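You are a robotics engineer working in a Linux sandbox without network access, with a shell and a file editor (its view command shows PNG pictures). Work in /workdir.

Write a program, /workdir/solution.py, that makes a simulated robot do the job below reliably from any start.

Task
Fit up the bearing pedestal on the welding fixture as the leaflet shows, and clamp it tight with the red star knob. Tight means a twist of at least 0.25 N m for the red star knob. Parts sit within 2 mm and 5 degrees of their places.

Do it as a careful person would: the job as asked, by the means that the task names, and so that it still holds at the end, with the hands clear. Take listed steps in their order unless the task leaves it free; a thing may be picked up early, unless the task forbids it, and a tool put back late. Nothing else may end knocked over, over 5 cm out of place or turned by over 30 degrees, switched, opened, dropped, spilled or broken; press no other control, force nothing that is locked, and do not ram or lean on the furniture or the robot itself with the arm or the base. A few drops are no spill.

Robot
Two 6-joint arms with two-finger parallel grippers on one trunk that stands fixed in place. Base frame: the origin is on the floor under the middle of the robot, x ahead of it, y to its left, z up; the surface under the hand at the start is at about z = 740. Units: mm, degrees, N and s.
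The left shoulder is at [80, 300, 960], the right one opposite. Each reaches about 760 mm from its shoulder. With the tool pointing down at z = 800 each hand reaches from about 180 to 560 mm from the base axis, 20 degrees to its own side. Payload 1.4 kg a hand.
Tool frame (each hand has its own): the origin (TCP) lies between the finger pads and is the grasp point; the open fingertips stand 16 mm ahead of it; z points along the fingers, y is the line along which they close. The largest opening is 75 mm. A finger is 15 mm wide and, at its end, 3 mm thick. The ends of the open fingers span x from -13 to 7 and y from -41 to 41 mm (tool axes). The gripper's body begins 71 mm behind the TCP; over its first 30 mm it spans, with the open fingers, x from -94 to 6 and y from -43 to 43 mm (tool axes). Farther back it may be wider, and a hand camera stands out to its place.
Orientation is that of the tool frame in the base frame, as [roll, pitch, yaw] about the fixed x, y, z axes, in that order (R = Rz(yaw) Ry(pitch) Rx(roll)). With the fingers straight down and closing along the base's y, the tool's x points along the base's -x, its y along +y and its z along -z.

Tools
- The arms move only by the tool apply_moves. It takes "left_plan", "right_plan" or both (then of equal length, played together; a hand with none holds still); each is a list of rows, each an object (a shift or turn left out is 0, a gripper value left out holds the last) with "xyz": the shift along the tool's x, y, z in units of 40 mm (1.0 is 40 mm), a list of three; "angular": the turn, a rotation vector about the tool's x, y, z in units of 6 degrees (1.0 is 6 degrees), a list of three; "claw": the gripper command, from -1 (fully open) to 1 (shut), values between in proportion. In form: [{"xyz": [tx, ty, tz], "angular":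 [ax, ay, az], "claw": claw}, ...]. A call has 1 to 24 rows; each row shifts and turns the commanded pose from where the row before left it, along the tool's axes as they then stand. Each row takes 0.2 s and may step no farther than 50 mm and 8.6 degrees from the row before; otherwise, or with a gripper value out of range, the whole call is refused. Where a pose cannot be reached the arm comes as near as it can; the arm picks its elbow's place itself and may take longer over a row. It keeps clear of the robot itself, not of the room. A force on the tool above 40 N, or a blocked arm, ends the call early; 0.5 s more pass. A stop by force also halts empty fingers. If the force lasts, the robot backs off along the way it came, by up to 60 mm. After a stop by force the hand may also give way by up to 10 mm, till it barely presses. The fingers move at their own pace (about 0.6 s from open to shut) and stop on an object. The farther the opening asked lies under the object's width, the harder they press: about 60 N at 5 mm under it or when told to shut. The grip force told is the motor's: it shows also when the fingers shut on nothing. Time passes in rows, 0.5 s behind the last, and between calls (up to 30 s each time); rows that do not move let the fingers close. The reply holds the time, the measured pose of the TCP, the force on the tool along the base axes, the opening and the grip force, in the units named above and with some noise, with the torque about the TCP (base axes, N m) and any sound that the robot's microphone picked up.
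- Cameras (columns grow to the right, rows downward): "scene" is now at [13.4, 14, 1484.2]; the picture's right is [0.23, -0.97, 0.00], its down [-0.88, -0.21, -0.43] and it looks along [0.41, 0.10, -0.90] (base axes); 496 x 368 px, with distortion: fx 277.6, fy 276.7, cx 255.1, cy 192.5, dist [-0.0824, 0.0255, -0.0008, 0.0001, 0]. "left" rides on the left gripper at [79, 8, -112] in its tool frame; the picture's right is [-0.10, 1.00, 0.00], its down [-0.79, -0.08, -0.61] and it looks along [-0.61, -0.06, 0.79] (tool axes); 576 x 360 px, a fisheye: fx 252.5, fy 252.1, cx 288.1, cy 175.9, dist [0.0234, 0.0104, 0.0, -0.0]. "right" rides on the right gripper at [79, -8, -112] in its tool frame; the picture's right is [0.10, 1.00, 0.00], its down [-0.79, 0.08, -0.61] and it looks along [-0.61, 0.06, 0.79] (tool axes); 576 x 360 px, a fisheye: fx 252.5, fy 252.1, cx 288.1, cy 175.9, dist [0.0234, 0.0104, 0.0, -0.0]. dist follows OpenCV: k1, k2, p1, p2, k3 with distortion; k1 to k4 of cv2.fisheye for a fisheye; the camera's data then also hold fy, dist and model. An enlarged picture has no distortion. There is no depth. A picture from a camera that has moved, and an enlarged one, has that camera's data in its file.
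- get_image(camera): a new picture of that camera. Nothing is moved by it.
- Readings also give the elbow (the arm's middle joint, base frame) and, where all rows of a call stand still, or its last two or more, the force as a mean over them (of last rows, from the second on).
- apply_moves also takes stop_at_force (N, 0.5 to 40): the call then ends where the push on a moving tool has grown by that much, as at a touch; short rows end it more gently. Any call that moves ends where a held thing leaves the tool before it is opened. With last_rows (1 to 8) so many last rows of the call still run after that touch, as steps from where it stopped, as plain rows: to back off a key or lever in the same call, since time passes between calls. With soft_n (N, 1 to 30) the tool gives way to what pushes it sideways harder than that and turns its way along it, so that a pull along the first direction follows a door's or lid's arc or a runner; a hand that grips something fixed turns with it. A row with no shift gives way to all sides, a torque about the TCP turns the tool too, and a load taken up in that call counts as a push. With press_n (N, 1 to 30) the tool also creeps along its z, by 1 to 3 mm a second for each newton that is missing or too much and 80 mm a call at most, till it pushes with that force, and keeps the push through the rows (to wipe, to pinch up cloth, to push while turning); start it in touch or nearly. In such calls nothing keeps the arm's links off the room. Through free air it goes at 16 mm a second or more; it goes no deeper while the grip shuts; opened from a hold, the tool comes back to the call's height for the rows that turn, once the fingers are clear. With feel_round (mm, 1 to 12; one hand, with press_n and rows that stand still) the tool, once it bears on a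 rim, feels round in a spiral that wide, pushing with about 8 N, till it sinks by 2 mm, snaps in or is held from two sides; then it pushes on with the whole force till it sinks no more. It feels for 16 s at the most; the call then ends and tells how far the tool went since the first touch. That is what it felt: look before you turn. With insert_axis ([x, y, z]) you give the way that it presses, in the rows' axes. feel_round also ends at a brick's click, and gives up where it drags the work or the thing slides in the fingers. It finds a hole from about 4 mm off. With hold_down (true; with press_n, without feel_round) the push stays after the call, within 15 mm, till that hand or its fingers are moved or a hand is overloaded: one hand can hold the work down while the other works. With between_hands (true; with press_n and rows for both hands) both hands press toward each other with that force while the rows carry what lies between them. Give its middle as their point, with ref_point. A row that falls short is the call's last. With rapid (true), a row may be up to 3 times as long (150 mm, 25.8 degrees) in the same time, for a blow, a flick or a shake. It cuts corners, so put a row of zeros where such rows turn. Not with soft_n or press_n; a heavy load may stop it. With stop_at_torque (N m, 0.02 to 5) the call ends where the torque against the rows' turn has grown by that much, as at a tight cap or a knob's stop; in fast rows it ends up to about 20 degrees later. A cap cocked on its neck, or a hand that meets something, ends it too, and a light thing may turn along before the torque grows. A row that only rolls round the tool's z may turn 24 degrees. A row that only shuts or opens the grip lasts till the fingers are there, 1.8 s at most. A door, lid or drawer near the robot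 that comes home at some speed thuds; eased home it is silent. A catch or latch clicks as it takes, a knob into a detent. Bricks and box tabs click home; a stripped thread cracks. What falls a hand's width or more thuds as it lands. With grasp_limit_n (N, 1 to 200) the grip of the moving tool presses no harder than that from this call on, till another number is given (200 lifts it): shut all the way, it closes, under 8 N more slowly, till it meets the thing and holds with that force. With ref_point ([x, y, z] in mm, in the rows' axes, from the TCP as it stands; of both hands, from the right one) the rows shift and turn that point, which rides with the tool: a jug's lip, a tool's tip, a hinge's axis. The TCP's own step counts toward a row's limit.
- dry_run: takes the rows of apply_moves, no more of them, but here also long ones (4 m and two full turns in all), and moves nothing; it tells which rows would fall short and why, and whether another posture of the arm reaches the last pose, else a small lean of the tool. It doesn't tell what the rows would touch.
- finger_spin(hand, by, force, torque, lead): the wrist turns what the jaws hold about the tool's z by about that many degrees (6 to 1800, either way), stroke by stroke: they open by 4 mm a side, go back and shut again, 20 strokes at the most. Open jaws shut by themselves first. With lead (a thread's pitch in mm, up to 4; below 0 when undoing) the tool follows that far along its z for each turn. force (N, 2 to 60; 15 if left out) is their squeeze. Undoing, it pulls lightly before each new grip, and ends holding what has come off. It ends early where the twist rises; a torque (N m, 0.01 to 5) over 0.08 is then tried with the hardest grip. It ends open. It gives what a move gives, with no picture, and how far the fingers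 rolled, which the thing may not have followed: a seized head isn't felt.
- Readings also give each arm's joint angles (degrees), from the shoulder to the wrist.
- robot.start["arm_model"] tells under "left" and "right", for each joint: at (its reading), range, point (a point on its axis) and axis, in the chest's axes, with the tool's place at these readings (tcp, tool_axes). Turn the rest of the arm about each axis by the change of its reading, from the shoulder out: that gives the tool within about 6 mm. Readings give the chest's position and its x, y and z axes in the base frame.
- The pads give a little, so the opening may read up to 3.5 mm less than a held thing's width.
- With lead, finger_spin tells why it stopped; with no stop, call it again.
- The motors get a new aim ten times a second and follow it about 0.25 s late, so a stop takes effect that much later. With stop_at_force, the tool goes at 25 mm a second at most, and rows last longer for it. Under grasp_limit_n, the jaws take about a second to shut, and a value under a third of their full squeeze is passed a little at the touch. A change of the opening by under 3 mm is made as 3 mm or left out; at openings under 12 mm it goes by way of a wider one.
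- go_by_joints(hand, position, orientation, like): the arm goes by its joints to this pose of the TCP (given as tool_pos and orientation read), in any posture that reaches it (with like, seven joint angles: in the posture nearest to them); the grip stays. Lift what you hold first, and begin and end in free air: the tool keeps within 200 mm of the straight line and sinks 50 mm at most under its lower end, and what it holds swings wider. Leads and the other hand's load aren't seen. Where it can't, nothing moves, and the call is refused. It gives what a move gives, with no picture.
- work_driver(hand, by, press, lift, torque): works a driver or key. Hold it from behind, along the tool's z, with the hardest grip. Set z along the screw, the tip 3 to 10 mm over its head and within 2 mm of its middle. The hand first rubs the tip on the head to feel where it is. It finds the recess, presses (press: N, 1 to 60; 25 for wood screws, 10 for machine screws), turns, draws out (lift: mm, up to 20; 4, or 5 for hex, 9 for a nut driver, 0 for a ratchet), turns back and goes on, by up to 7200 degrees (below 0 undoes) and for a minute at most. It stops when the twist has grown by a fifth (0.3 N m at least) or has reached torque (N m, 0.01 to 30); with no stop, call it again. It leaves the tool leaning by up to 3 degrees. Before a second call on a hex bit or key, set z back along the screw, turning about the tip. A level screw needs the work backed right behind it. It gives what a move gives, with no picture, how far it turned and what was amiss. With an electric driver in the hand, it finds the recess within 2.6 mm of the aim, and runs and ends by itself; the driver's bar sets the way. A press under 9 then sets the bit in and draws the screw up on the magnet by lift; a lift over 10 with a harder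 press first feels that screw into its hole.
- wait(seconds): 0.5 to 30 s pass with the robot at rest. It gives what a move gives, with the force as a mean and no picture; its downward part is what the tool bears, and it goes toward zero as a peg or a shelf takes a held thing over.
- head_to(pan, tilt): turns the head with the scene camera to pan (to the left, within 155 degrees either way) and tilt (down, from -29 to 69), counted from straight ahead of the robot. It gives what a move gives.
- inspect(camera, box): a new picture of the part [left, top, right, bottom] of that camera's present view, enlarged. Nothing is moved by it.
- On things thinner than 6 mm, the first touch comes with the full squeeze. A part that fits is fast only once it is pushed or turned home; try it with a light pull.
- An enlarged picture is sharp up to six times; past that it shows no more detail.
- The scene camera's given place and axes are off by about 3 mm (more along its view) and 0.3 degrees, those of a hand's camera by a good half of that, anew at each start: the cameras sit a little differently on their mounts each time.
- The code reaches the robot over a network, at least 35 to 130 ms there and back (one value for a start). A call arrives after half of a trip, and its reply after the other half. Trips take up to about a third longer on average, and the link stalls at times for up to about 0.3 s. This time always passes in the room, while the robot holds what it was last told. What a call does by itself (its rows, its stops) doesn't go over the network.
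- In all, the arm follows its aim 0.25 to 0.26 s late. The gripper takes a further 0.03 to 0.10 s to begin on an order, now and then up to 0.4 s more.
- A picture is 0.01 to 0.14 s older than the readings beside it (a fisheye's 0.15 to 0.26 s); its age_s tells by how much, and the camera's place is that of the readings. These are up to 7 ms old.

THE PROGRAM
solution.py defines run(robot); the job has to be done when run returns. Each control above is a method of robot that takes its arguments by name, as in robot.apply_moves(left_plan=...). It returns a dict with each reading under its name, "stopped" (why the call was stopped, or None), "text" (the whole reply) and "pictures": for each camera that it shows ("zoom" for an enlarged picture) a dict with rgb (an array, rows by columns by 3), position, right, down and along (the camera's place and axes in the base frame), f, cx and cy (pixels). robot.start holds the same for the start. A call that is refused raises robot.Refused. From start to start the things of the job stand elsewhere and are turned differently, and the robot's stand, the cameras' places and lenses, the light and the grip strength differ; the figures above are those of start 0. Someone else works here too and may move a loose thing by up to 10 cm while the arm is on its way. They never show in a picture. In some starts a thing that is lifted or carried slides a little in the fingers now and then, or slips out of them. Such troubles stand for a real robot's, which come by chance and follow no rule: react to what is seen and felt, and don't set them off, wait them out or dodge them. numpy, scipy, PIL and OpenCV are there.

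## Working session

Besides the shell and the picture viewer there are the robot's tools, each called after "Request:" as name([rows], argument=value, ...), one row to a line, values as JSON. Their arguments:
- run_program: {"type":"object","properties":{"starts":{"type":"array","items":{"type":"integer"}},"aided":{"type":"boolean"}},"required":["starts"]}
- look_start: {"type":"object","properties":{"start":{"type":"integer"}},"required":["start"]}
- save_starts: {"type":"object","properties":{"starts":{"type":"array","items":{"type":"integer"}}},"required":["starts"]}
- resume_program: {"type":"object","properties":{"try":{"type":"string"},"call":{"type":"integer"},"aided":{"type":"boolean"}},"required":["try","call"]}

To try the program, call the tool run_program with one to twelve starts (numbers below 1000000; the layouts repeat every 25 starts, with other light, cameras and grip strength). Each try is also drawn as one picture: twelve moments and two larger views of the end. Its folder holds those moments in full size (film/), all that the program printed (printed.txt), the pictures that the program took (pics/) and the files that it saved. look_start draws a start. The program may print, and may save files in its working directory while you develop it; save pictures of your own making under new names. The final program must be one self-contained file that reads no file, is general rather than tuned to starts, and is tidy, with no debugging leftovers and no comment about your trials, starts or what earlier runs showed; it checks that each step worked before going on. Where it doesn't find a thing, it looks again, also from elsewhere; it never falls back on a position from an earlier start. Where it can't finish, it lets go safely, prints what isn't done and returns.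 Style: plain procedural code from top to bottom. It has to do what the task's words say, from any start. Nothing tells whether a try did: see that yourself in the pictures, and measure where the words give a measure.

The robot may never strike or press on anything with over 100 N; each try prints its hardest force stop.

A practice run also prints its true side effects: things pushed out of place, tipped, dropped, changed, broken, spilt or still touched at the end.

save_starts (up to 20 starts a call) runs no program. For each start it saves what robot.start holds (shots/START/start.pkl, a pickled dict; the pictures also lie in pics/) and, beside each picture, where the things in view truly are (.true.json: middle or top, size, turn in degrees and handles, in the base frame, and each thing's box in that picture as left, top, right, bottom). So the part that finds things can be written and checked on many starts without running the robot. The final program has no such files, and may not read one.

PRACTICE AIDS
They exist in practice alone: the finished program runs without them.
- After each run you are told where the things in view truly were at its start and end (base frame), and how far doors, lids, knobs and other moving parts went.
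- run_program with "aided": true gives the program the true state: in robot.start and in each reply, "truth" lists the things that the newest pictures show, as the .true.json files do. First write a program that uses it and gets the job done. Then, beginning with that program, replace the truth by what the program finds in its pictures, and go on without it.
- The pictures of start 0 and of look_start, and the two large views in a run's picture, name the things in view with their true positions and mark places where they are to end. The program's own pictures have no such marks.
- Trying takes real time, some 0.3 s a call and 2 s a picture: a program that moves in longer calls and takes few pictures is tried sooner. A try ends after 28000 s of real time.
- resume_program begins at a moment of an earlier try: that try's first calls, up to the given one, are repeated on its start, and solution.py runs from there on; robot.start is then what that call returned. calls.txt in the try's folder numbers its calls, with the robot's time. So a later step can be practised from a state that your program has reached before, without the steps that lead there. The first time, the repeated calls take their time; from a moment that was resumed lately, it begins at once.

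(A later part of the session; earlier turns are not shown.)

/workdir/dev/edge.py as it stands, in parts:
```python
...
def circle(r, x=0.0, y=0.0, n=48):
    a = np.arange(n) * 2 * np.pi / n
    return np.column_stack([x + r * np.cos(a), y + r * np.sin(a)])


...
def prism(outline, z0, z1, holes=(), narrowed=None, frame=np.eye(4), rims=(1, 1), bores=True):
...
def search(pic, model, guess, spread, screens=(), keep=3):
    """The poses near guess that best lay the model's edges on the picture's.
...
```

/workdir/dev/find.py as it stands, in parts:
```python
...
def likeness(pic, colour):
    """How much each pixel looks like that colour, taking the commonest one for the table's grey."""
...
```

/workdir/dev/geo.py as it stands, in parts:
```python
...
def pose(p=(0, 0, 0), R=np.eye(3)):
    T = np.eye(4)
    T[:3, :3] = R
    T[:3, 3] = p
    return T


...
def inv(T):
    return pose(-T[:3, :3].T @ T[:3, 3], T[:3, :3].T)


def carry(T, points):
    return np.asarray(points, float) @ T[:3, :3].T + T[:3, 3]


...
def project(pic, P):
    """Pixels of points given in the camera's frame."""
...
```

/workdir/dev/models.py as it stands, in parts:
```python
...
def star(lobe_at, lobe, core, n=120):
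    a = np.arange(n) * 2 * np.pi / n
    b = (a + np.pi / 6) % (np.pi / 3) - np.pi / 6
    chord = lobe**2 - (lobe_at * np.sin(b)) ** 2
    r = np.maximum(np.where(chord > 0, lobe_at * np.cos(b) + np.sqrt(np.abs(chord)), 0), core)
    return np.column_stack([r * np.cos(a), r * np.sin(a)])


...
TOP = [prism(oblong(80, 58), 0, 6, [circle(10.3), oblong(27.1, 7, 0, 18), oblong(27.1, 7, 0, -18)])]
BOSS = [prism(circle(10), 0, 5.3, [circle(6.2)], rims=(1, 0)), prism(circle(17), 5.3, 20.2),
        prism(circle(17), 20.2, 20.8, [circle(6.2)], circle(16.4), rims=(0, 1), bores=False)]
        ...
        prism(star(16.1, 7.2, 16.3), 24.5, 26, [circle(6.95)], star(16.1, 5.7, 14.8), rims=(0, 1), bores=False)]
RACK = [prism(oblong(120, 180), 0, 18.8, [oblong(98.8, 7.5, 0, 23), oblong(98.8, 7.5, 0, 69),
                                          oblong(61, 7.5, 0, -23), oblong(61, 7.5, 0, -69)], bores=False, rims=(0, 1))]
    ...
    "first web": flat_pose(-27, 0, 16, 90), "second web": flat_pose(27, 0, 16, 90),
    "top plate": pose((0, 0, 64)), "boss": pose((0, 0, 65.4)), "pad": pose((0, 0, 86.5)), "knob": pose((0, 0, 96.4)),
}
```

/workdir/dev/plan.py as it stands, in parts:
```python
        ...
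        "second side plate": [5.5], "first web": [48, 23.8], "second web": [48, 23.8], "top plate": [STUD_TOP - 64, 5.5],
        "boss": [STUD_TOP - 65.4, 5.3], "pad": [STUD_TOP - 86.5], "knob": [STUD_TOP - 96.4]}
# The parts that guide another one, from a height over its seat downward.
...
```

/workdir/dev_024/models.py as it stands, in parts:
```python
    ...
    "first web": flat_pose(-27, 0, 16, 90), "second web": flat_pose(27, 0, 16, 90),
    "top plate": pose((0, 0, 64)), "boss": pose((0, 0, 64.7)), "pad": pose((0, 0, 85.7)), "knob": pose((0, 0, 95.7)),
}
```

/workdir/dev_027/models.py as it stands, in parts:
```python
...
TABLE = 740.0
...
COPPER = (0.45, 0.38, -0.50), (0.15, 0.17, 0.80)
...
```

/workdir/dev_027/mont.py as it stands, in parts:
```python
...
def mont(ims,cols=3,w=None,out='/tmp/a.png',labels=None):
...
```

```bash
cd /workdir/dev && cat knob.py top.py dbg.py lib.py layouts.py ev.sh show.sh; echo ------; cat /tmp/d.py; echo -----; cat /tmp/t.py; echo -----; cat /tmp/f.py; echo ----; cat /tmp/drop.py
```

```text
# ---------------------------------------------------------------- the knob

# The twist to tighten to, in N m as read: the task's 0.25 with room for the friction in the readings.
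TWIST = 0.7


def turn_knob(robot, hand, angle, pace, sink=0.0, **options):
    """Turns the held knob clockwise about the stud."""
    axis, start = where["fixture"], true_tool(hand, aim_of(hand))
    n = int(np.ceil(angle / pace))
    poses = [raised(axis @ flat_pose(0, 0, 0, -angle * k / n) @ inv(axis) @ start, -sink * k / n) for k in range(1, n + 1)]
    return steer(robot, hand, list(joints_to_reach(hand, np.array(poses))[0]), touching=True, **options)


def knob_height(hand):
    return height_over(place_of("knob"), where["fixture"] @ SEATS["knob"]) + GIVE * arms[hand]["force"][2]


def holds_fast(robot, hand):
    """Tries the knob with a light pull."""
    low = knob_height(hand)
    for _ in range(8):
        steer(robot, hand, line_to(hand, [raised(true_tool(hand, aim_of(hand)), 3)], 3), touching=True)
        say('  pull', round(low, 1), round(knob_height(hand), 1), arms[hand]['force'])
        if knob_height(hand) > low + 5:
            return False
        if arms[hand]["force"][2] < -10:
            break
    return True


def start_knob(robot, plan):
    """Sets the knob on the stud and turns it till the thread has taken."""
    hand, rim = plan["hand"], RIMS["knob"][0]
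    for _ in range(5):
        travel(robot, hand, raised(plan["target"], rim + 16) @ inv(where["knob"]))
        target = come_over(robot, "knob", plan, rim)
        work_down(robot, hand, where["knob"], target, rim, rim - 6)
        say('  on stud', knob_height(hand), gap(place_of("knob"), target))
        turn_knob(robot, hand, 60, 4, 1.0)
        if holds_fast(robot, hand):
            return
    raise Setback("the knob's thread would not take")


def plan_stroke(hands):
    """The grip on the knob from which one of these hands can turn it farthest and best, and how far that is."""
    options, maps = [g for g in GRIPS["knob"] if g["opening"] > 60], clearance_maps("knob")
    cost = np.array([access(hand, where["knob"] @ ALL_ROUND, options, 0, maps) for hand in hands])
    worst = np.maximum.accumulate([np.roll(cost, k, 1)[:, ::6] for k in range(13)])
    merit = np.minimum(np.arange(13), np.arange(13) / 2 + 3)[:, None, None, None] - worst - [g["cost"] for g in options]
    merit[0] = -np.inf
    if not np.isfinite(merit.max()):
        raise Setback("the knob cannot be turned")
    steps, h, start, k = np.unravel_index(merit.argmax(), merit.shape)
    return dict(options[k], hand=hands[h], tool=ALL_ROUND[6 * start] @ options[k]["tool"], angle=10.0 * steps)


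def tighten(robot, hand):
    """Turns on in small steps. Tells whether the knob holds against a firm twist and lags behind the aim."""
    firm = 0
    for _ in range(12):
        turn_knob(robot, hand, 3, 1)
        lag = gap(true_tool(hand, aim_of(hand)), true_tool(hand))[5]
        say('    twist', arms[hand]['torque'], 'lag', round(lag, 1))
        firm = firm + 1 if arms[hand]["torque"][2] > TWIST and lag > 2.5 else 0
        if firm == 2:
            return True
    return False


def screw_down(robot):
    """Turns the knob, stroke by stroke, till it is tight."""
    plan = plan_stroke(list(SIDE))
    hand = plan["hand"]
    park(robot, OTHER[hand])
    travel(robot, hand, raised(where["knob"] @ plan["tool"], 30), plan["opening"])
    for stroke in range(60):
        if stroke % 2 == 0 and not look(robot, hand, {"fixture": None, "knob": spread_of((0.1, 0.1, 1), (0.1, 0.1, 8))})["knob"]:
            raise Setback("the knob does not show on the stud")
        glide(robot, hand, where["knob"] @ plan["tool"])
        line_up(robot, hand, np.eye(4), where["knob"] @ plan["tool"], 1.5)
        say('  stroke', stroke, hand, 'h', round(misfit("knob")[1], 2), describe(true_tool(hand)), plan['angle'])
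        height, before = where["knob"][2, 3], yaw_of(where["knob"])
        take_hold(robot, "knob", plan)
        stopped = turn_knob(robot, hand, plan["angle"], 5, plan["angle"] / 240, stop_at_torque=0.35)
        if stopped and tighten(robot, hand):
            withdraw(robot, hand)
            return
        let_go(robot, hand)
        yaw = yaw_of(where["knob"])
        T = flat_pose(*where["fixture"][:2, 3], height - (before - yaw) % 360 / 240, yaw)
        believe("knob", T, spread_of((0.3, 0.3, 0.5), (0.3, 0.3, 2)))
        plan = plan_stroke([hand])
    raise Setback("the knob would not come tight")
# ---------------------------------------------------------------- the job

STEPS = [*SEATS, "tightening"]
fitted = []


def share_out_pins():
    """Gives each pin the hole that it is easier to take it to."""
    pins, costs = ("first pin", "second pin"), []
    for _ in range(2):
        costs.append(sum(min(best_transfer(pin, GRIPS[pin], clearance_maps(pin))["cost"], 50) for pin in pins))
        if len(costs) == 1 or costs[0] < costs[1]:
            where[pins[0]], where[pins[1]] = where[pins[1]], where[pins[0]]


def fit(robot, name):
    """Takes a part to its place, or a step nearer to it. Tells whether it is in its place."""
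    if name == "tightening":
        screw_down(robot)
        say('SEATED?', name, misfit("knob"))
        return True
    if name not in where:
        seek(robot, name)
    plan = plan_transfer(name)
    if not np.isfinite(plan["cost"]):
        raise Setback(f"the {name} cannot be reached")
    say('PLAN', name, plan['hand'], describe(where[name] @ plan['tool']), describe(plan['target'] @ plan['tool']), round(plan['cost'], 1), plan['tips'], plan['opening'], plan['direct'], where[name][:3, 3])
    pick(robot, name, plan)
    if not plan["direct"]:
        put_down(robot, plan["hand"], plan["target"])
        return False
    if name == "knob":
        start_knob(robot, plan)
        withdraw(robot, plan["hand"])
        return True
    put_in(robot, name, plan)
    say('SEATED?', name, misfit(name), (inv(where["fixture"] @ SEATS[name]) @ where[name])[:3, 3])
    if not seated(name):
        raise Setback(f"the {name} does not sit right")
    return True


def free_hands(robot):
    """After a setback: sets down what is still held, and lifts the hands clear."""
    for hand, arm in arms.items():
        name = arm["holds"]
        if name and arm["opening"] < arm["grip"]["width"] - 3:
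            print(f"The {name} has slipped out of the fingers.")
            arm["holds"] = None
            del where[name]
        elif name in fitted:
            withdraw(robot, hand)
        elif name:
            target = resting_place(hand)
            if target is None:
                raise Setback("still holding")
            put_down(robot, hand, target)
        elif not arm["parked"]:
            set_opening(robot, hand, min(arm["opening"] + 4, 75))
            glide(robot, hand, raised(true_tool(hand), LIFT), 6)


def assemble(robot):
    for _ in range(32):
        if "first web" not in fitted:
            fitted[:] = [name for name in fitted if name not in SIDE_PLATES or seated(name)]
        name = next((name for name in STEPS if name not in fitted), None)
        if name is None:
            return
        try:
            if fit(robot, name):
                fitted.append(name)
        except Setback as setback:
            print(f"Trying again: {setback}.")
            free_hands(robot)


def run(robot):
    begin_tracking(robot.start)
    try:
        find_everything(robot)
        for hand in SIDE:
            calibrate(robot, hand)
            park(robot, hand)
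        if "first pin" in where and "second pin" in where:
            share_out_pins()
        assemble(robot)
        for hand in SIDE:
            park(robot, hand)
    except (Setback, robot.Refused) as setback:
        print(f"Giving up: {setback}.")
    print("Not done:", [name for name in STEPS if name not in fitted])

# ================= development only
import pickle, time
np.set_printoptions(precision=2, suppress=True, linewidth=200)
D = dict(n=0, log=[], t=0, calls=0, verbose=1, shots=[])
def describe(T):
    z=T[:3,2];y=T[:3,1];h=np.degrees(np.arctan2(-y[0],y[1]));t=np.degrees(np.arctan2(z[0]*np.cos(np.radians(h))+z[1]*np.sin(np.radians(h)),-z[2]));return round(h),round(t)
def say(*a, hush=False):
    if not hush: print(f"[{D['calls']}]", *a)
class Spy:
    def __init__(s, robot): s.r = robot; s.start = robot.start; s.Refused = robot.Refused
    def __getattr__(s, k):
        def call(**kw):
            r = getattr(s.r, k)(**kw); D['calls'] += k != 'dry_run'; D['last'] = r
            if k not in ('get_image', 'inspect'): D.setdefault('trace', []).append((D['calls'], k, kw, {a: b for a, b in r.items() if a not in ('pictures', 'truth')}))
            if r.get('stopped'): say('STOP', r['stopped'])
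            if k not in ('get_image', 'inspect', 'dry_run'):
                D['moved'] = r
                for w in ('thud', 'click', 'crack', 'sound', 'heard'):
                    if w in r['text']: say('SOUND', [l for l in r['text'].split('\n') if w in l]); break
            return r
        return call
_observe = observe
def observe(hand, name, pics, upset=None):
    if len(pics) > 1:
        D['log'].append(dict(call=D['calls'], hand=hand, name=name, upset=upset, where=dict(where), doubt=doubt.astype(np.float32),
            arms={h: {k: (v.copy() if hasattr(v, 'copy') else v) for k, v in a.items() if k != 'lens'} for h, a in arms.items()},
            pic=(pics[0]['position'], pics[0]['f'], pics[0]['cx'])))
    found = _observe(hand, name, pics, upset)
    if found is None: say('  hidden', name, hush=len(pics) < 2)
    if len(pics) > 1:
        pic, eye = pics[0], true_camera(hand); S = inv(eye) @ place_of(name)
        if 'dbg' not in pic: pic['dbg'] = (255 * (pic['rgb'] / 255.) ** .7).astype(np.uint8); pic['no'] = D['calls']
        for u in project(pic, carry(S, visible_edges(pic, MODEL[name], S, screens_for(name, eye), 4.0)[0])):
            pic['dbg'][int(round(u[1])), int(round(u[0]))] = (0, 255, 0) if found else (255, 0, 0)
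        cv2.imwrite(f"v{pic['no']:04d}.jpg", pic['dbg'][::-1, ::-1, ::-1], [1, 92])
    return found
def checkpoint(tag, extra=None):
    pickle.dump((arms, where, doubt, D['calls'], list(fitted)), open(f'cp_{D["calls"]}.pkl', 'wb')); say('CHECKPOINT', tag, 't', round(D['moved']['t']), 'real', round(time.time() - D['t0']))
def restore(path):
    a, w, d, D['calls'], f = pickle.load(open(path, 'rb')); arms.update(a); where.update(w); doubt[:] = d; fitted[:] = f
D['t0'] = time.time()
_fit = fit
def fit(robot, name):
    if 'moved' in D: checkpoint(name)
    D['fails'] = D.get('fails', 0) + 1
    if D['fails'] > len(fitted) + 4 + D.get('spare', 0): raise SystemError('too many')
    return _fit(robot, name)
_survey = survey
def survey(robot):
    pic, eye = _survey(robot); pickle.dump((pic, eye, dict(where)), open(f'survey_{D["calls"]}.pkl', 'wb')); return pic, eye
_run = run
def run(robot):
    robot = Spy(robot)
    try:
        if RESUME:
            restore(RESUME); assemble(robot)
            for hand in SIDE: park(robot, hand)
        else: _run(robot)
    except SystemError as e: print('ABORT', e)
    finally: pickle.dump(D['log'], open('looks.pkl', 'wb')); pickle.dump(D.get('trace'), open('trace.pkl', 'wb'))
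    print('.' * 3000, 'END', D['calls'], 'real', round(time.time() - D['t0']), 'fitted', len(fitted))
RESUME = None
exec(open('/workdir/dev/meas.py').read()); exec(open('/workdir/dev/layouts.py').read())
for _f in 'models kin find track plan'.split(): exec(open(f'/workdir/dev/{_f}.py').read())
TN={'fixture':('fixture',0),'rack':('plate holder',0),'rest':('plate rest',0),'pin holder':('pin holder',0),'tip holder':('tip holder',0),'tray':('scrap tray',0),'knob':('red star knob',0),'pad':('copper clamp pad',0),'first pin':('locating pin',0),'second pin':('locating pin',1),'boss':('turned boss',0),'foot plate':('foot plate',0),'top plate':('top plate',0),'first side plate':('side plate',1),'second side plate':('side plate',0),'first web':('cross web',1),'second web':('cross web',0)}
def setup(i):
    begin_tracking(pickle.load(open(f'/workdir/shots/{i}/start.pkl','rb')));lay=layout(i)
    for n,(k,j) in TN.items():
        if k in lay and j<len(lay[k]): where[n]=lay[k][j]
    arms['right']['error'][:12]=[-14,0,0,0,0,-.5,0,0,0,-2.6,-2.7,-4]
    arms['left']['error'][:12]=[4,0,-5,0,-1,0,0,0,0,.9,.5,0]
def describe(T):
    z=T[:3,2];y=T[:3,1];h=np.degrees(np.arctan2(-y[0],y[1]));t=np.degrees(np.arctan2(z[0]*np.cos(np.radians(h))+z[1]*np.sin(np.radians(h)),-z[2]));return round(h),round(t)
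import json,glob
def layout(i):
    T={}
    for c in ('scene','left','right'):
        for t in json.load(open(f'/workdir/shots/{i}/pics/000_{c}.true.json'))['things']:
            T[(t['name'],tuple(t['centre']))]=t
    out={}
    for (n,c),t in T.items(): out.setdefault(n,[]).append(flat_pose(c[0],c[1],t['foot_top_z'][0],t['yaw']))
    tip=out['tip holder'][0] if 'tip holder' in out else out['new tip'][0]
    f=out['fixture']=[flat_pose(tip[0,3]+90,tip[1,3]-450,775.5,-90)]
    for n in('side plate','cross web'): out[n].sort(key=lambda T:T[0,3])
    out.setdefault('plate holder',[out['side plate'][0]@flat_pose(0,-23,-5)])
    out.setdefault('plate rest',[out['foot plate'][0]@flat_pose(0,48,-20)])
    out.setdefault('pin holder',[flat_pose(f[0][0,3]-155,f[0][1,3]-245,740,-90)])
    out.setdefault('tip holder',[flat_pose(f[0][0,3]-90,f[0][1,3]+450,740,-90)])
    out.setdefault('scrap tray',[flat_pose(f[0][0,3]+70,f[0][1,3]+460,740,-90)])
    return out
#!/bin/bash
# events per start of a run
for d in /workdir/runs/$1_start*; do echo "=== ${d##*/}"; grep -E 'Trying|Giving|STOP|SOUND|ABORT|slipped|Traceback|Error|Not done|FOUND' $d/printed.txt | grep -v 'torque against' | cut -c1-${2:-130} | uniq; done
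show () 
{ 
    echo "=== $1";
    awk -v a=$2 -v b=$3 '{ if (match($0,/^\[[0-9]+\]/)) n=substr($0,2,RLENGTH-2)+0; if (n>=a && n<=b) print }' runs/$1/printed.txt | grep -v '^\.\.\.' | cut -c1-${4:-150}
}
------
exec(open('/tmp/f.py').read().split('files=sorted')[0])
def bevel(outline, inner, z0, z1, hole):
    return prism(inner,z0,z1,[hole],outline,rims=(1,0))
def boss(c1=.8,c2=.6,rb=5.55,cb=6.2,h=5.5):
    return [bevel(circle(10),circle(10-c1),0,c1,circle(cb)),prism(circle(10),c1,h,[circle(rb)],rims=(1,0)),
            prism(circle(17-c2),h,h+c2,narrowed=circle(17),rims=(1,0)),prism(circle(17),h+c2,20.9,[circle(rb)],bores=False),
            prism(circle(17),20.9,21.5,[circle(cb)],circle(16.4),rims=(0,1),bores=False)]
def knob(c=1.5,c1=.6,rb=5.4,cb=6.2):
    S,s=star(16.1,7.2,16.3),star(16.1,7.2-c,16.3-c)
    return [bevel(circle(11),circle(11-c1),0,c1,circle(cb)),prism(circle(11),c1,13.3-c,rims=(1,0)),prism(s,13.3-c,13.3,narrowed=S,rims=(1,0))]+KNOB[1:]
def evidence(pic,model,S,scr):
    p,a,_,_=visible_edges(pic,model,S,scr,4.0);g=edge_profile(pic,*across(pic,S,p,a),3)
    m=g[:,2:5].max(1);pk=m>=np.maximum(g[:,1],g[:,5]);k=4*S[2,3]/pic['f']
    return [k*((pk*m/(m+f)).sum()-b*len(m)) for f,b in((.5,.25),(1,.15),(2,.1))]
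name=sys.argv[1];C=pickle.load(open(f'/tmp/C_{name}.pkl','rb'))
for label,model in (('old',MODEL[name]),('new',eval(name)())):
  print(label)
  for s,t,v,fits in C:
    eye=v['eye'];Z=[]
    for m,T in fits:
        S,_,sh=locate([v['zoom']],model,inv(eye)@T,spread_of((1.5,1.5,2),3,pose(mid(name),T[:3,:3].T)),v['screens']);Z.append((np.array([sh]+evidence(v['zoom'],model,S,v['screens'])),eye@S))
    ok=[abs(lean_of(T)-t['tilt'])<10 and norm(carry(T,mid(name))[:2]-t['centre'][:2])<9 for e,T in Z]
    b=max([z for z,o in zip(Z,ok) if o] or Z,key=lambda z:z[0][2]);o=[e for e,T in Z if T[:3,2]@b[1][:3,2]<.9]
    print(s,t['tilt'],any(ok),b[0],np.max(o,0)/b[0] if o else '')
-----
exec(open('/workdir/dev/lib.py').read());import time
for i in map(int,sys.argv[1:]):
    setup(i);out='';t0=time.time()
    for n in SEATS:
        if n not in where: out+=n+' ?; ';continue
        for k in range(2):
            p=plan_transfer(n)
            if not np.isfinite(p['cost']): out+=n+' FAIL; ';break
            out+=f"{''.join(w[0] for w in n.split()) if ' ' in n else n}:{p['hand'][0]}{describe(p['tool'])[1]}/{p['cost']:.0f}{'F' if p['width']==6 else ''}{'' if p['direct'] else '>>'} "
            if p['direct']: break
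            where[n]=p['target']
        where[n]=where['fixture']@SEATS[n]
    print(i,where['fixture'][:2,3],round(time.time()-t0),out)
-----
exec(open('/workdir/dev/off.py').read())
def mid(name):
    c=np.vstack([corners_of(s) for s in MODEL[name]]);return (c.min(0)+c.max(0))/2
def ground():
    heights=np.full(MAP_SIZE,TABLE,np.float32)
    for P in sorted((f for s in solids_except() for f in upper_faces(s)),key=lambda P:P[:,2].max()):
        cv2.fillConvexPoly(heights,cv2.convexHull(np.round(P[:,:2]-MAP_CORNER).astype(np.int32)[:,::-1].copy()),float(P[:,2].max()))
    return cv2.erode(heights,np.ones((3,3)))
files=sorted(glob.glob('/workdir/runs/028_start20/case_*.pkl')+glob.glob('/workdir/runs/030*/case_*.pkl'))
files=[f for f in files if any(w in f for w in sys.argv[1].split(','))]
ims=[];lab=[]
for f in files:
    c=pickle.load(open(f,'rb'));name=c['name'];t=c['true']
    if not t or not c['views']: continue
    where.clear();where.update(c['where']);out=f"{f.split('start')[1][:2]} {name[-9:]:9} t{t['tilt']:3}:"
    for v in c['views']:
        t0=time.time();eye=v['eye'];pic=v['raw'];x,y=v['spot'][:2]
        if max(abs(t['centre'][0]-x),abs(t['centre'][1]-y))>90: continue
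        att=ATTITUDES[name]+([L@ATTITUDES[name][-1] for L in LEANS] if COLOUR[name]==STEEL else [])
        fits=find(pic,eye,MODEL[name],COLOUR[name],PERIOD[name],att,((x-90,x+90),(y-90,y+90)),ground(),v['screens'],np.ones(pic['rgb'].shape[:2],np.uint8))
        ok=[norm(carry(T,mid(name))-t['centre'])<11 and abs(lean_of(T)-t['tilt'])<14 for m,T in fits]
        r=ok.index(True) if True in ok else -1
        out+=f" | rank {r} {fits[r][0]:.2f} false {max([m for (m,T),o in zip(fits,ok) if not o]+[0]):.2f}"
        Z=[]
        for m,T in fits[:12]:
            if norm(carry(T,mid(name))-t['centre'])<25:
                S,_,sh=locate([v['zoom'],pic],MODEL[name],inv(eye)@T,spread_of((1.5,1.5,2),4,pose(mid(name),T[:3,:3].T)),v['screens']);Z.append((sh,eye@S))
        Z.sort(key=lambda z:-z[0])
        if Z:
            T=Z[0][1];out+=f" Z {Z[0][0]:.2f} t{lean_of(T):.0f} dz{carry(T,mid(name))[2]-t['centre'][2]:.0f} other {max([s for s,U in Z if abs(lean_of(U)-lean_of(T))>25]+[0]):.2f} {time.time()-t0:.0f}s"
            ims.append(overlay(v['zoom'],MODEL[name],inv(eye)@T,v['screens'])[::-1,::-1]);lab.append(out[:12])
    print(out,flush=True)
pickle.dump((ims,lab),open('/tmp/ov_%s.pkl'%sys.argv[1][:3],'wb'))
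----

def clean(p): return {k: v for k, v in p.items() if isinstance(k, str) and k not in ('sharp maps', 'hues', 'dbg')}
TRUE = {'pin': 'locating pin', 'foot': 'foot plate', 'top': 'top plate', 'side': 'side plate', 'web': 'cross web', 'boss': 'turned boss', 'pad': 'copper clamp pad', 'knob': 'red star knob'}
def assemble(robot):
    rng = np.random.default_rng(int(abs(where['fixture'][1, 3]) * 1000))
    names = [rng.choice(['first pin', 'second pin']), rng.choice(['foot plate'] * 4 + ['top plate']), rng.choice(['first side plate'] * 2 + ['second side plate', 'first web', 'second web']), 'boss', 'knob', 'pad']
    lost = {}
    for name in map(str, names):
        try:
            if name not in where: continue
            plan = plan_transfer(name)
            if not np.isfinite(plan['cost']): continue
            hand = plan['hand']; origin = where[name]
            pick(robot, name, plan)
            n = int(rng.integers(1, 7)); T = true_tool(hand)
            up = T[:3, :3].T @ np.array([0, 0, 14.]) / 40
            rows = [{'xyz': up.tolist()} for _ in range(n + 2)]
            rows[n]['claw'] = float(1 - (arms[hand]['opening'] + 4) / 37.5)
            take_in(robot.apply_moves(**{hand + '_plan': rows + STILL}))
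            take_in(robot.wait(seconds=2))
            near = place_of(name)[:3, 3] * (1, 1, 0) + (0, 0, TABLE + 10)
            arms[hand].update(holds=None, aim=None); del where[name]
            case = dict(name=name, near=near, origin=origin, views=[], height=45 + 14 * n)
            pic, eye = _survey(robot)
            truth = D['last']['truth']; allt = robot.get_image(camera='scene')['truth']
            things = allt['things'] if isinstance(allt, dict) else allt
            kind = next(v for k, v in TRUE.items() if k in name)
            mine = [t for t in things if t['name'] == kind]
            others = [carry(where[o], (0, 0, 20)) for o in where if MODEL[o] is MODEL[name]]
            mine.sort(key=lambda t: -min([norm(np.array(t['centre'])[:2] - o[:2]) for o in others] + [1e3]))
            case.update(survey=(clean(pic), eye), things=things, true=mine[0] if mine else None)
            say('FOUND', name, case['height'], near, mine[0] if mine else None)
            ring = np.column_stack([circle(60, *near[:2], 24), np.full(24, TABLE + 25)])
            for k, spot in enumerate([near] + ([np.array(mine[0]['centre'])] if mine else [])):
                views = viewpoints(list(SIDE), ring - near + spot if k == 0 else (ring - ring.mean(0)) / 3 + spot + (0, 0, 8), solids_except())
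                if not views: continue
                h, T = views[k % len(views)]
                take_view(robot, h, T); look(robot, h)
                eye = true_camera(h)
                v = dict(hand=h, eye=eye, spot=spot, raw=clean(robot.get_image(camera=h)['pictures'][h]), screens=screens_for(name, eye))
                if mine:
                    r = norm(mine[0]['size']) / 2 + 10
                    v['zoom'] = clean(close_up(robot, h, arms[h]['lens'], eye, np.array(mine[0]['centre']) + r * np.vstack([np.eye(3), -np.eye(3)])))
                case['views'].append(v)
            case['where'] = dict(where)
            pickle.dump(case, open(f'case_{name.replace(" ", "_")}.pkl', 'wb'))
        except Setback as e:
            print('Trying: harness', name, e)
            for h, arm in arms.items():
                if arm['holds']:
                    set_opening(robot, h, 75); where.pop(arm['holds']); arm.update(holds=None, aim=None)
                if not arm['parked']: glide(robot, h, raised(true_tool(h), LIFT), 6)
```

```bash
cd /workdir && cat dev/off.py dev/vm.py dev/pp.py dev/cases.py dev/mont.py; cat /tmp/s.py; ls runs | tr '\n' ' '; ls runs/027_start14 | head -30; grep -n "def find_on_table" -A45 dev_027/find.py
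```

```text
# offline: the library plus loaders for a run's pictures
import re,glob,json,pickle,time
_s=''.join(open(f'/workdir/dev/{f}.py').read()+'\n\n' for f in 'head geo edge models kin track find plan move seek job knob top'.split())
def say(*a,**k): pass
exec(_s)
import sys; sys.path.insert(0,'/workdir/dev')
from mont import mont,gam
np.set_printoptions(precision=2,suppress=True,linewidth=200)
def load_pic(f):
    p=json.load(open(f[:-4]+'.json')); p['rgb']=cv2.imread(f)[:,:,::-1].copy(); return p
def restore(path):
    a,w,d,n,f=pickle.load(open(path,'rb'))[:5]; arms.update(a); where.clear(); where.update(w); doubt[:]=d; fitted[:]=f
def overlay(pic,model,S,scr=(),im=None,col=(0,255,0)):
    im=gam(pic['rgb'],.7) if im is None else im
    for u in project(pic,carry(S,visible_edges(pic,model,S,scr,3.0)[0])): im[int(round(u[1])),int(round(u[0]))]=col
    return im
def describe(T):
    z=T[:3,2];y=T[:3,1];h=np.degrees(np.arctan2(-y[0],y[1]));t=np.degrees(np.arctan2(z[0]*np.cos(np.radians(h))+z[1]*np.sin(np.radians(h)),-z[2]));return round(h),round(t)
import sys,glob,cv2
sys.path.insert(0,'/workdir/dev')
from mont import mont
# usage: vm.py RUN:calls [RUN:calls ...] cols width
ims=[];labels=[]
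for spec in sys.argv[1:-2]:
    d,calls=spec.split(':'); d=d.replace('_','_start') if 'start' not in d else d
    fs=sorted(glob.glob(f'/workdir/runs/{d}/v*.jpg'))
    for w in calls.split(','):
        f=min(fs,key=lambda f:abs(int(f.split('/v')[-1][:-4])-int(w))); ims.append(cv2.imread(f)[:,:,::-1]); labels.append(d.split('start')[1]+':'+f[-8:-4])
mont(ims,min(len(ims),int(sys.argv[-2])),w=int(sys.argv[-1]),labels=labels)
# usage: pp.py RUN_start call [call..] : the raw pictures returned by those calls
import sys,glob,cv2
sys.path.insert(0,'/workdir/dev')
from mont import mont,gam
def files(d):
    fs=sorted(glob.glob(f'/workdir/runs/{d}/pics/*.png'),key=lambda f:int(f.split('/')[-1].split('_')[0]))
    fs=[f for f in fs if not f.split('/')[-1].startswith('000')]
    calls=[int(l.split()[0]) for l in open(f'/workdir/runs/{d}/calls.txt') if l.split()[3] in('get_image','inspect')]
    return dict(zip(calls[::-1],fs[::-1]))
if __name__=='__main__':
    d=sys.argv[1].replace('_','_start'); F=files(d); ims=[]
    for c in map(int,sys.argv[2:]):
        k=min(F,key=lambda n:abs(n-c)); im=cv2.imread(F[k])[:,:,::-1]; ims.append(gam(im if 'scene' in F[k] else im[::-1,::-1],.75)); print(k,F[k])
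    mont(ims,min(3,len(ims)),w=500)
import glob
def nth(run,k): return sorted(glob.glob(f'/workdir/runs/{run}/survey_*.pkl'),key=lambda f:int(f.split('_')[-1][:-4]))[k]
CASES=[('025_start13',1,'first pin',(594,67,753)),('025_start15',1,'foot plate',(463,217,762)),('025_start29',1,'foot plate',(423,216,763)),
('027_start12',1,'foot plate',(457,-56,763)),('027_start14',1,'second side plate',(422,1,788)),('027_start16',1,'second pin',(222,-302,752)),
('027_start18',1,'boss',(385,243,751)),('027_start18',2,'pad',(241,-218,745)),('027_start51',1,'foot plate',(374,219,763)),('027_start57',1,'second side plate',(560,-259,775)),
('027_start55',1,'pad',(589,-192,745)),('027_start55',2,'knob',(375,106,753))]
import sys,pickle,cv2,numpy as np
def mont(ims,cols=3,w=None,out='/tmp/a.png',labels=None):
    w=w or max(i.shape[1] for i in ims)
    ims=[cv2.resize(i,(w,int(round(i.shape[0]*w/i.shape[1]))),interpolation=cv2.INTER_AREA if w<i.shape[1] else cv2.INTER_CUBIC) for i in ims]
    h=max(i.shape[0] for i in ims)
    rows=-(-len(ims)//cols)
    M=np.zeros((rows*h,cols*w,3),np.uint8)
    for k,i in enumerate(ims):
        i=i.copy()
        cv2.putText(i,str(labels[k] if labels else k),(3,14),0,.45,(255,255,0),1)
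        M[k//cols*h:k//cols*h+i.shape[0],k%cols*w:k%cols*w+w]=i
    cv2.imwrite(out,M[:,:,::-1])
def gam(i,g=.6): return (255*(i/255.)**g).astype(np.uint8)
if __name__=='__main__':
    L=pickle.load(open(sys.argv[1],'rb'))
    idx=[int(a) for a in sys.argv[2].split(',')]
    mont([gam(L[i]['pic']['rgb'],.75) for i in idx],int(sys.argv[3]) if len(sys.argv)>3 else 3,out=sys.argv[4] if len(sys.argv)>4 else '/tmp/a.png',labels=idx)
exec(open('/workdir/dev/off.py').read())
out=[]
def say(*a): out.append(f"{a[1][:7]} {a[2]}")
for i in (1,3,4,5,7,8):
    f=sorted(glob.glob(f'/workdir/runs/024_start{i}/survey_*.pkl'),key=lambda f:int(f.split('_')[-1][:-4]))[0]
    pic,eye,_=pickle.load(open(f,'rb')); where.clear(); out.clear(); t=time.time()
    for name in ("fixture", "rack", "rest", "pin holder", "tip holder", "tray", "knob", "pad", "first pin", "second pin", "boss"): spot(name,pic,eye)
    fp=[]
    for n in ('first pin','boss','pad','knob','top plate','foot plate'):
        m,T=find_on_table(pic,eye,MODEL[n],COLOUR[n],PERIOD[n],np.eye(4),solids_except(),AREA); fp.append(f"{n[:5]} {m:.2f}")
    print(i,' '.join(out),'| false:',' '.join(fp),round(time.time()-t))
001_start0 003_start0 004_start0 005_start0 006_start0 006_start25 006_start50 007_start3 008_start0 009_start6 010_start29 010_start30 010_start31 010_start32 010_start34 010_start36 010_start38 010_start42 011_start0 012_start0 013_start0 014_start0 015_start0 016_start0 017_start0 018_start0 019_start0 020_start0 021_start0 022_start0 023_start0 024_start1 024_start3 024_start4 024_start5 024_start7 024_start8 025_start10 025_start11 025_start13 025_start15 025_start29 025_start6 025_start7 025_start9 026_start10 027_start12 027_start14 027_start16 027_start17 027_start18 027_start19 027_start51 027_start54 027_start55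 027_start57 028_start20 028_start21 029_start21 030_start21 030_start22 030_start23 030_start24 030_start26 030_start27 030_start28 030_start33 030_start35 030_start37 calls.txt
cp_111.pkl
cp_161.pkl
cp_199.pkl
cp_276.pkl
cp_287.pkl
cp_295.pkl
cp_303.pkl
cp_33.pkl
cp_70.pkl
film
film.png
looks.pkl
pics
printed.txt
solution.py
survey_10.pkl
survey_287.pkl
survey_295.pkl
survey_303.pkl
trace.pkl
v0039.jpg
v0042.jpg
v0052.jpg
v0057.jpg
v0061.jpg
v0066.jpg
v0070.jpg
v0079.jpg
v0082.jpg
39:def find_on_table(pic, eye, model, colour, period, attitude, solids, area):
40-    """The best fit of a model that rests on the table in that attitude: its merit and its pose."""
41-    corners = carry(attitude, np.vstack([corners_of(s) for s in model]))
42-    middle, size = (corners.min(0) + corners.max(0)) / 2, np.ptp(corners[:, :2], axis=0).max()
43-    lying = pose((-middle[0], -middle[1], 0)) @ attitude
44-    screens = placed(solids, inv(eye))
45-    free = uncovered(pic, screens)
46-    step, slack = (6.0, 6) if size > 70 else (2.0, 2)
47-    x, y = np.meshgrid(np.arange(*area[0], step), np.arange(*area[1], step))
48-    at = project(pic, carry(inv(eye), np.dstack([x, y, np.full_like(x, TABLE + middle[2])]))).astype(np.float32)
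49-    patch = cv2.GaussianBlur(cv2.remap(likeness(pic, colour) * free, at, None, cv2.INTER_LINEAR), (0, 0), size / step / 5)
50-    likely = patch > max(0.04, 0.25 * patch.max())
51-    spots, patch = np.column_stack([x[likely], y[likely], np.full(likely.sum(), TABLE)]), patch[likely]
52-    maps = edge_maps(pic, slack) * free
53-    districts = np.round(spots[:, 0] / 120) * 100 + np.round(spots[:, 1] / 120)
54-    guesses = []
55-    for district in np.unique(districts):
56-        here = districts == district
57-        centre = spots[here].mean(0)
58-        for yaw in np.arange(0, max(period, 1), np.degrees(2.5 * step / size)):
59-            seen_as = inv(eye) @ flat_pose(*centre, yaw) @ lying
60-            points, along = (a[::len(a) // 70 + 1] for a in visible_edges(pic, model, seen_as, spacing=size / 25)[:2])
61-            if len(points) > 12:
62-                P = carry(seen_as, points) + ((spots[here] - centre) @ eye[:3, :3])[:, None]
63-                score = edge_score(maps, project(pic, P), across(pic, seen_as, points, along)[1]) + 0.15 * patch[here]
64-                guesses.append((score.max(), *spots[here][score.argmax()], yaw, patch[here][score.argmax()]))
65-    spread = spread_of((step, step, 1), (0.3, 0.3, 4 if period else 0.1), inv(lying))
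66-    best = 0.0, None
67-    for _, x, y, z, yaw, strength in sorted(guesses, reverse=True)[:5]:
68-        seen_as, _, share = locate([pic], model, inv(eye) @ flat_pose(x, y, z, yaw) @ lying, spread, screens)
69-        best = max(best, (share + 0.5 * min(strength, 0.3), eye @ seen_as), key=lambda fit: fit[0])
70-    return best
```

```bash
cd /workdir && python3 - <<'P'
import pickle,glob,cv2
f=sorted(glob.glob('runs/027_start14/survey_*.pkl'))[0]
pic,eye,w=pickle.load(open(f,'rb'))
print(pic['rgb'].shape,eye)
cv2.imwrite('/tmp/a.png',cv2.resize(pic['rgb'][...,::-1],None,fx=.75,fy=.75,interpolation=cv2.INTER_AREA))
P
```

```text
(684, 1596, 3) [[ 9.21692798e-04 -8.48188897e-01  5.29693066e-01  2.28000000e+01]
 [-9.99999575e-01 -7.81679884e-04  4.88358681e-04  0.00000000e+00]
 [-1.69996662e-07 -5.29693292e-01 -8.48189258e-01  1.49190000e+03]
 [ 0.00000000e+00  0.00000000e+00  0.00000000e+00  1.00000000e+00]]
```

View /tmp/a.png

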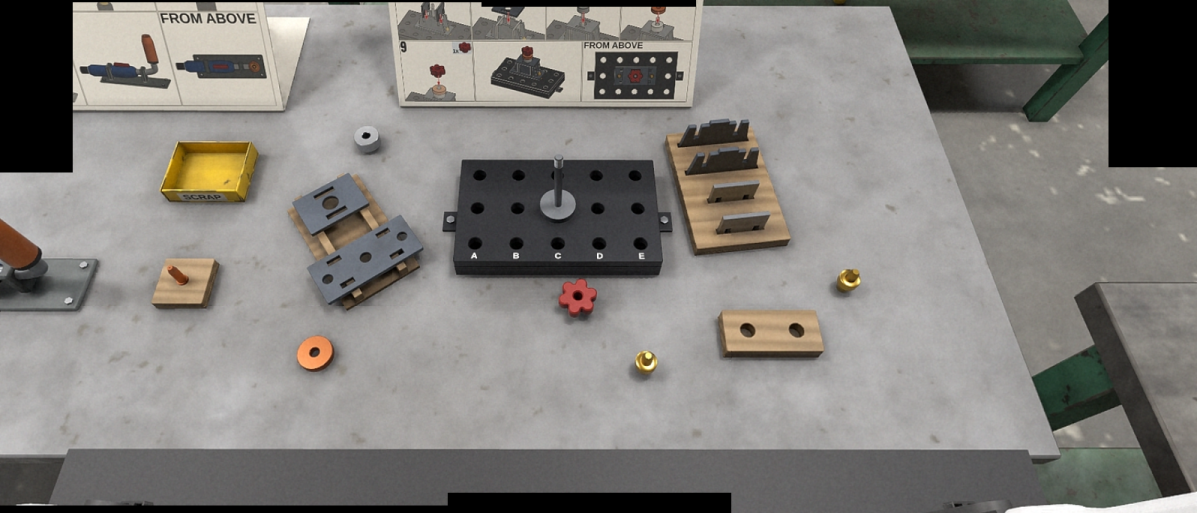

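```bash
cd /workdir && cp -r dev dev_030 && python3 - <<'P'
import re
p='/workdir/dev/models.py';s=open(p).read()
a=s.index('BOSS = [');b=s.index('RACK = [')
s=s[:a]+'''BOSS = [prism(circle(9.2), 0, 0.8, [circle(6.2)], circle(10), rims=(1, 0)),
        prism(circle(10), 0.8, 5.5, [circle(5.55)], rims=(1, 0)),
        prism(circle(16.4), 5.5, 6.1, tapered=circle(17), rims=(1, 0)),
        prism(circle(17), 6.1, 20.9, [circle(5.55)], bores=False),
        prism(circle(17), 20.9, 21.5, [circle(6.2)], circle(16.4), rims=(0, 1), bores=False)]
PAD = [prism(circle(20), 0, 9.3), prism(circle(20), 9.3, 9.9, [circle(6.2)], circle(19.4), rims=(0, 1), bores=False)]
LOBES, LOBE_FACES = star(16.1, 7.2, 16.3), star(16.1, 5.7, 14.8)
KNOB = [prism(circle(10.4), 0, 0.6, [circle(6.2)], circle(11), rims=(1, 0)), prism(circle(11), 0.6, 11.8, rims=(1, 0)),
        prism(LOBE_FACES, 11.8, 13.3, tapered=LOBES, rims=(1, 0)), prism(LOBES, 13.3, 24.5),
        prism(LOBES, 24.5, 26, [circle(6.95)], LOBE_FACES, rims=(0, 1), bores=False)]
'''+s[b:]
s=s.replace('"boss": pose((0, 0, 65.4))','"boss": pose((0, 0, 64.7))')
open(p,'w').write(s)
P
sed -i 's/narrowed/tapered/g' dev/*.py; sed -i 's/STUD_TOP - 65.4, 5.3/STUD_TOP - 64.7, 5.5/' dev/plan.py
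python3 - <<'P'
import re,glob,collections,numpy as np
S=collections.defaultdict(list)
for f in glob.glob('/workdir/runs/02[457]_*/printed.txt')+glob.glob('/workdir/runs/030_*/printed.txt'):
    st=None
    for l in open(f):
        m=re.search(r'\] PLAN (.*?) (left|right)',l)
        if m: st=m.group(1);n=0
        if 'gripped' in l: st=None
        m=re.search(r'see (left|right) (.*?) (\d\.\d+) \[',l)
        if m and st==m.group(2): S[st.split()[-1] if 'plate' not in st else st.split()[-2]].append(float(m.group(3)))
for k,v in S.items(): print(k,len(v),np.sort(v)[:14],np.median(v))
P
grep -h "spot" runs/02[457]_*/printed.txt runs/030*/printed.txt | awk '{ $1=""; print }' | sed 's/\[.*//; s/None//' | sort | awk '{k=$2; if ($3 !~ /^[0-9]/) {k=k" "$3; v=$4} else v=$3; if (c[k]++<6) o[k]=o[k]" "v} END {for (k in o) print k, c[k], o[k]}'
```

```text
pin 105 [0.   0.   0.   0.   0.06 0.11 0.12 0.15 0.18 0.54 0.66 0.66 0.66 0.67] 0.77
foot 56 [0.68 0.71 0.73 0.73 0.74 0.74 0.75 0.75 0.75 0.76 0.76 0.77 0.77 0.77] 0.79
side 72 [0.69 0.71 0.72 0.72 0.72 0.73 0.73 0.74 0.74 0.74 0.75 0.76 0.76 0.76] 0.81
web 64 [0.58 0.58 0.6  0.62 0.63 0.64 0.64 0.64 0.68 0.7  0.7  0.71 0.73 0.74] 0.84
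top 38 [0.64 0.67 0.68 0.7  0.71 0.72 0.72 0.72 0.72 0.74 0.75 0.76 0.76 0.76] 0.78
boss 40 [0.04 0.05 0.06 0.07 0.69 0.75 0.77 0.77 0.77 0.77 0.8  0.82 0.82 0.83] 0.845
pad 56 [0.   0.   0.   0.   0.   0.   0.   0.   0.25 0.35 0.38 0.38 0.43 0.44] 0.83
knob 34 [0.81 0.81 0.82 0.82 0.82 0.83 0.83 0.83 0.83 0.84 0.84 0.84 0.84 0.84] 0.85
foot plate 18  0.53 0.54 0.54 0.58 0.59 0.59
boss 35  0.85 0.86 0.9 0.94 0.95 0.97
fixture 34  1.0 1.06 1.06 1.07 1.08 1.08
pad 51  0.54 0.54 0.54 0.57 1.0 1.01
rest 34  0.94 0.94 0.94 0.95 0.95 0.96
top plate 1  1.11
first pin 40  0.65 0.65 0.67 0.68 0.71 0.73
knob 35  0.83 0.85 0.86 0.86 0.87 0.87
pin holder 34  0.96 0.98 0.99 1.01 1.03 1.03
tip holder 34  1.04 1.05 1.05 1.05 1.06 1.06
second side 6  plate plate plate plate plate plate
rack 34  1.01 1.03 1.03 1.03 1.04 1.04
tray 34  0.78 0.8 0.82 0.82 0.82 0.84
second pin 37  0.62 0.64 0.66 0.68 0.74 0.78
```

```bash
cd /workdir && grep -E "see (left|right) pad 0\.[0-5]" runs/02[457]_*/printed.txt runs/030_*/printed.txt | cut -c1-110; source dev/show.sh; grep -E "spot|Trying|PLAN|slipped" runs/027_start55/printed.txt | cut -c1-120 | tail -22; grep -E "spot pad" runs/027_start18/printed.txt
```

```text
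runs/024_start4/printed.txt:[461]   see left pad 0.43 [0. 0. 0. 0. 0. 0.]
runs/024_start4/printed.txt:[483]   see left pad 0.38 [0. 0. 0. 0. 0. 0.]
runs/024_start4/printed.txt:[506]   see left pad 0.0 [0. 0. 0. 0. 0. 0.]
runs/024_start4/printed.txt:[528]   see left pad 0.35 [0. 0. 0. 0. 0. 0.]
runs/024_start4/printed.txt:[550]   see left pad 0.44 [0. 0. 0. 0. 0. 0.]
runs/024_start4/printed.txt:[573]   see left pad 0.0 [0. 0. 0. 0. 0. 0.]
runs/024_start4/printed.txt:[595]   see left pad 0.25 [0. 0. 0. 0. 0. 0.]
runs/024_start4/printed.txt:[617]   see left pad 0.0 [0. 0. 0. 0. 0. 0.]
runs/024_start4/printed.txt:[640]   see left pad 0.51 [0.49 1.   0.6  1.16 0.47 0.  ]
runs/024_start4/printed.txt:[657]   see left pad 0.0 [0. 0. 0. 0. 0. 0.]
runs/024_start4/printed.txt:[679]   see left pad 0.0 [0. 0. 0. 0. 0. 0.]
runs/024_start4/printed.txt:[701]   see left pad 0.0 [0. 0. 0. 0. 0. 0.]
runs/024_start4/printed.txt:[723]   see left pad 0.38 [0. 0. 0. 0. 0. 0.]
runs/024_start4/printed.txt:[745]   see left pad 0.0 [0. 0. 0. 0. 0. 0.]
runs/024_start4/printed.txt:[768]   see left pad 0.0 [0. 0. 0. 0. 0. 0.]
runs/030_start21/printed.txt:[269]   see right pad 0.0 [0. 0. 0. 0. 0. 0.] 
runs/030_start21/printed.txt:[273]   see right pad 0.0 [ 0.16  0.23  0.   -0.    0.   -0.  ] 
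runs/030_start21/printed.txt:[276]   see right pad 0.0 [ 0.42  0.54 -0.01  0.   -0.   -0.  ] 
[10] spot first pin 1.01 [ 284.15 -338.25  739.98   -0.  ]
[10] spot second pin 0.96 [ 235.72 -124.62  739.97   -0.  ]
[10] spot boss 0.94 [ 604.33 -117.37  740.03    0.  ]
[33] PLAN first pin right (-40, 10) (60, 10) 0.6 18.5 40 True [ 235.72 -124.62  740.  ]
[72] PLAN second pin right (-100, 10) (-60, 10) 0.6 18.5 40 True [ 284.15 -338.25  740.  ]
[110] PLAN foot plate right (75, 15) (90, 15) 2.9 -7 72 True [426.73 -41.44 760.  ]
[158] PLAN first side plate right (6, 20) (0, 20) 0.7 42 50.0 True [ 551.76 -510.87  745.  ]
[199] PLAN second side plate right (6, 15) (0, 15) 0.6 42 50.0 True [ 505.99 -515.48  745.  ]
[236] PLAN first web right (6, 15) (90, 15) 0.7 26 70 True [ 460.22 -520.08  745.  ]
[281] PLAN second web right (6, 10) (90, 10) 0.7 26 70 True [ 414.45 -524.68  745.  ]
[325] PLAN top plate right (75, 15) (90, 15) 0.8 -7 72 True [519.28 -66.97 760.  ]
[367] PLAN boss right (20, 25) (10, 25) 0.9 7.5 50 True [ 604.33 -117.37  740.  ]
[410] PLAN pad right (-10, 20) (10, 20) 0.7 2 56 True [ 590.21 -190.82  740.  ]
Trying again: the right hand met something.
The pad has slipped out of the fingers.
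[437] spot pad 1.01 [ 593.75 -194.55  739.92   -0.  ]
[437] PLAN pad right (-10, 20) (10, 20) 0.7 2 56 True [ 593.75 -194.55  740.  ]
[474] PLAN knob right (62, 15) (40, 15) 0.7 7 66 True [378.66 107.9  740.  ]
Trying again: the right hand met something.
The knob has slipped out of the fingers.
[500] spot knob 0.9 [381.83 113.31 739.85   3.19]
[500] PLAN knob right (63, 20) (40, 20) 0.7 7 66 True [381.83 113.31 740.  ]
[10] spot pad 0.57 [412.45 536.13 740.04   0.  ]
[441] spot pad 0.54 [412.42 536.29 740.08   0.  ]
[449] spot pad 0.54 [412.37 536.31 740.09   0.  ]
[457] spot pad 0.54 [412.36 536.31 740.08   0.  ]
```

```bash
cd /workdir && python3 - <<'P'
exec(open('/workdir/dev/off.py').read())
ims=[]
for d,x,y in (('027_start18',241,-218),('030_start21',None,None),('024_start4',None,None)):
    f=sorted(glob.glob(f'runs/{d}/survey_*.pkl'),key=lambda f:int(f.split('_')[-1][:-4]))[0]
    pic,eye,_=pickle.load(open(f,'rb'))
    if x is None:
        l=[l for l in open(f'runs/{d}/printed.txt') if 'spot pad' in l][0];print(d,l);x,y=map(float,l.split('[')[2].split()[:2])
    u,v=project(pic,carry(inv(eye),(x,y,745))).astype(int)
    ims.append(pic['rgb'][max(v-70,0):v+70,u-70:u+70]);likeness(pic,COPPER);print(pic['rgb'][v-3,u+14],pic['hues'][v-3,u+14],pic['hues'][v+28,u])
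for f in ('030_start21/v0269.jpg','024_start4/v0461.jpg'):
    ims.append(cv2.imread('runs/'+f)[:,:,::-1])
mont(ims,5,w=260)
P
```

```text
[248 251 233] [-0.03  0.03  0.54] [ 0.25  0.1  -0.5 ]
030_start21 [10] spot pad 1.14 [387.43 -73.02 739.94  -0.  ]

[154  91  58] [ 0.52  0.44 -0.39] [-0.03 -0.03 -0.09]
024_start4 [10] spot pad 1.08 [568.72   6.32 739.75  -0.  ]

[99 55 30] [ 0.55  0.49 -0.94] [-0.03 -0.04 -1.11]
```

View /tmp/a.png

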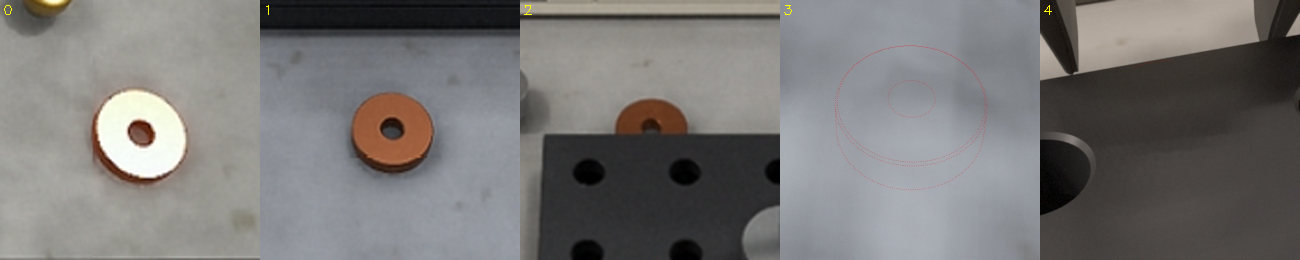

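```bash
cd /workdir && python3 - <<'P'
exec(open('/workdir/dev/off.py').read())
ims=[];lab=[]
for d in ('027_start14','025_start6','027_start18','025_start9','027_start17','030_start22'):
    f=sorted(glob.glob(f'runs/{d}/survey_*.pkl'),key=lambda f:int(f.split('_')[-1][:-4]))[0]
    pic,eye,_=pickle.load(open(f,'rb'))
    l=[l for l in open(f'runs/{d}/printed.txt') if 'spot fixture' in l][0];fx,fy=map(float,l.split('[')[2].split()[:2])
    y,x=np.meshgrid(np.arange(600,-500,-2.),np.arange(300,-450,-2.))
    at=project(pic,carry(inv(eye),np.dstack([x+fx,y+fy,x*0+TABLE]))).astype(np.float32)
    im=cv2.remap(pic['rgb'],at,None,cv2.INTER_LINEAR)
    for v in range(-400,300,100): im[(300-v)//2,::4]=(255,0,0)
    for v in range(-400,600,100): im[::4,(600-v)//2]=(255,0,0)
    ims.append(im);lab.append(f'{d} {fx:.0f} {fy:.0f}')
mont(ims,3,w=500,labels=lab)
P
```

```text
(no output)
```

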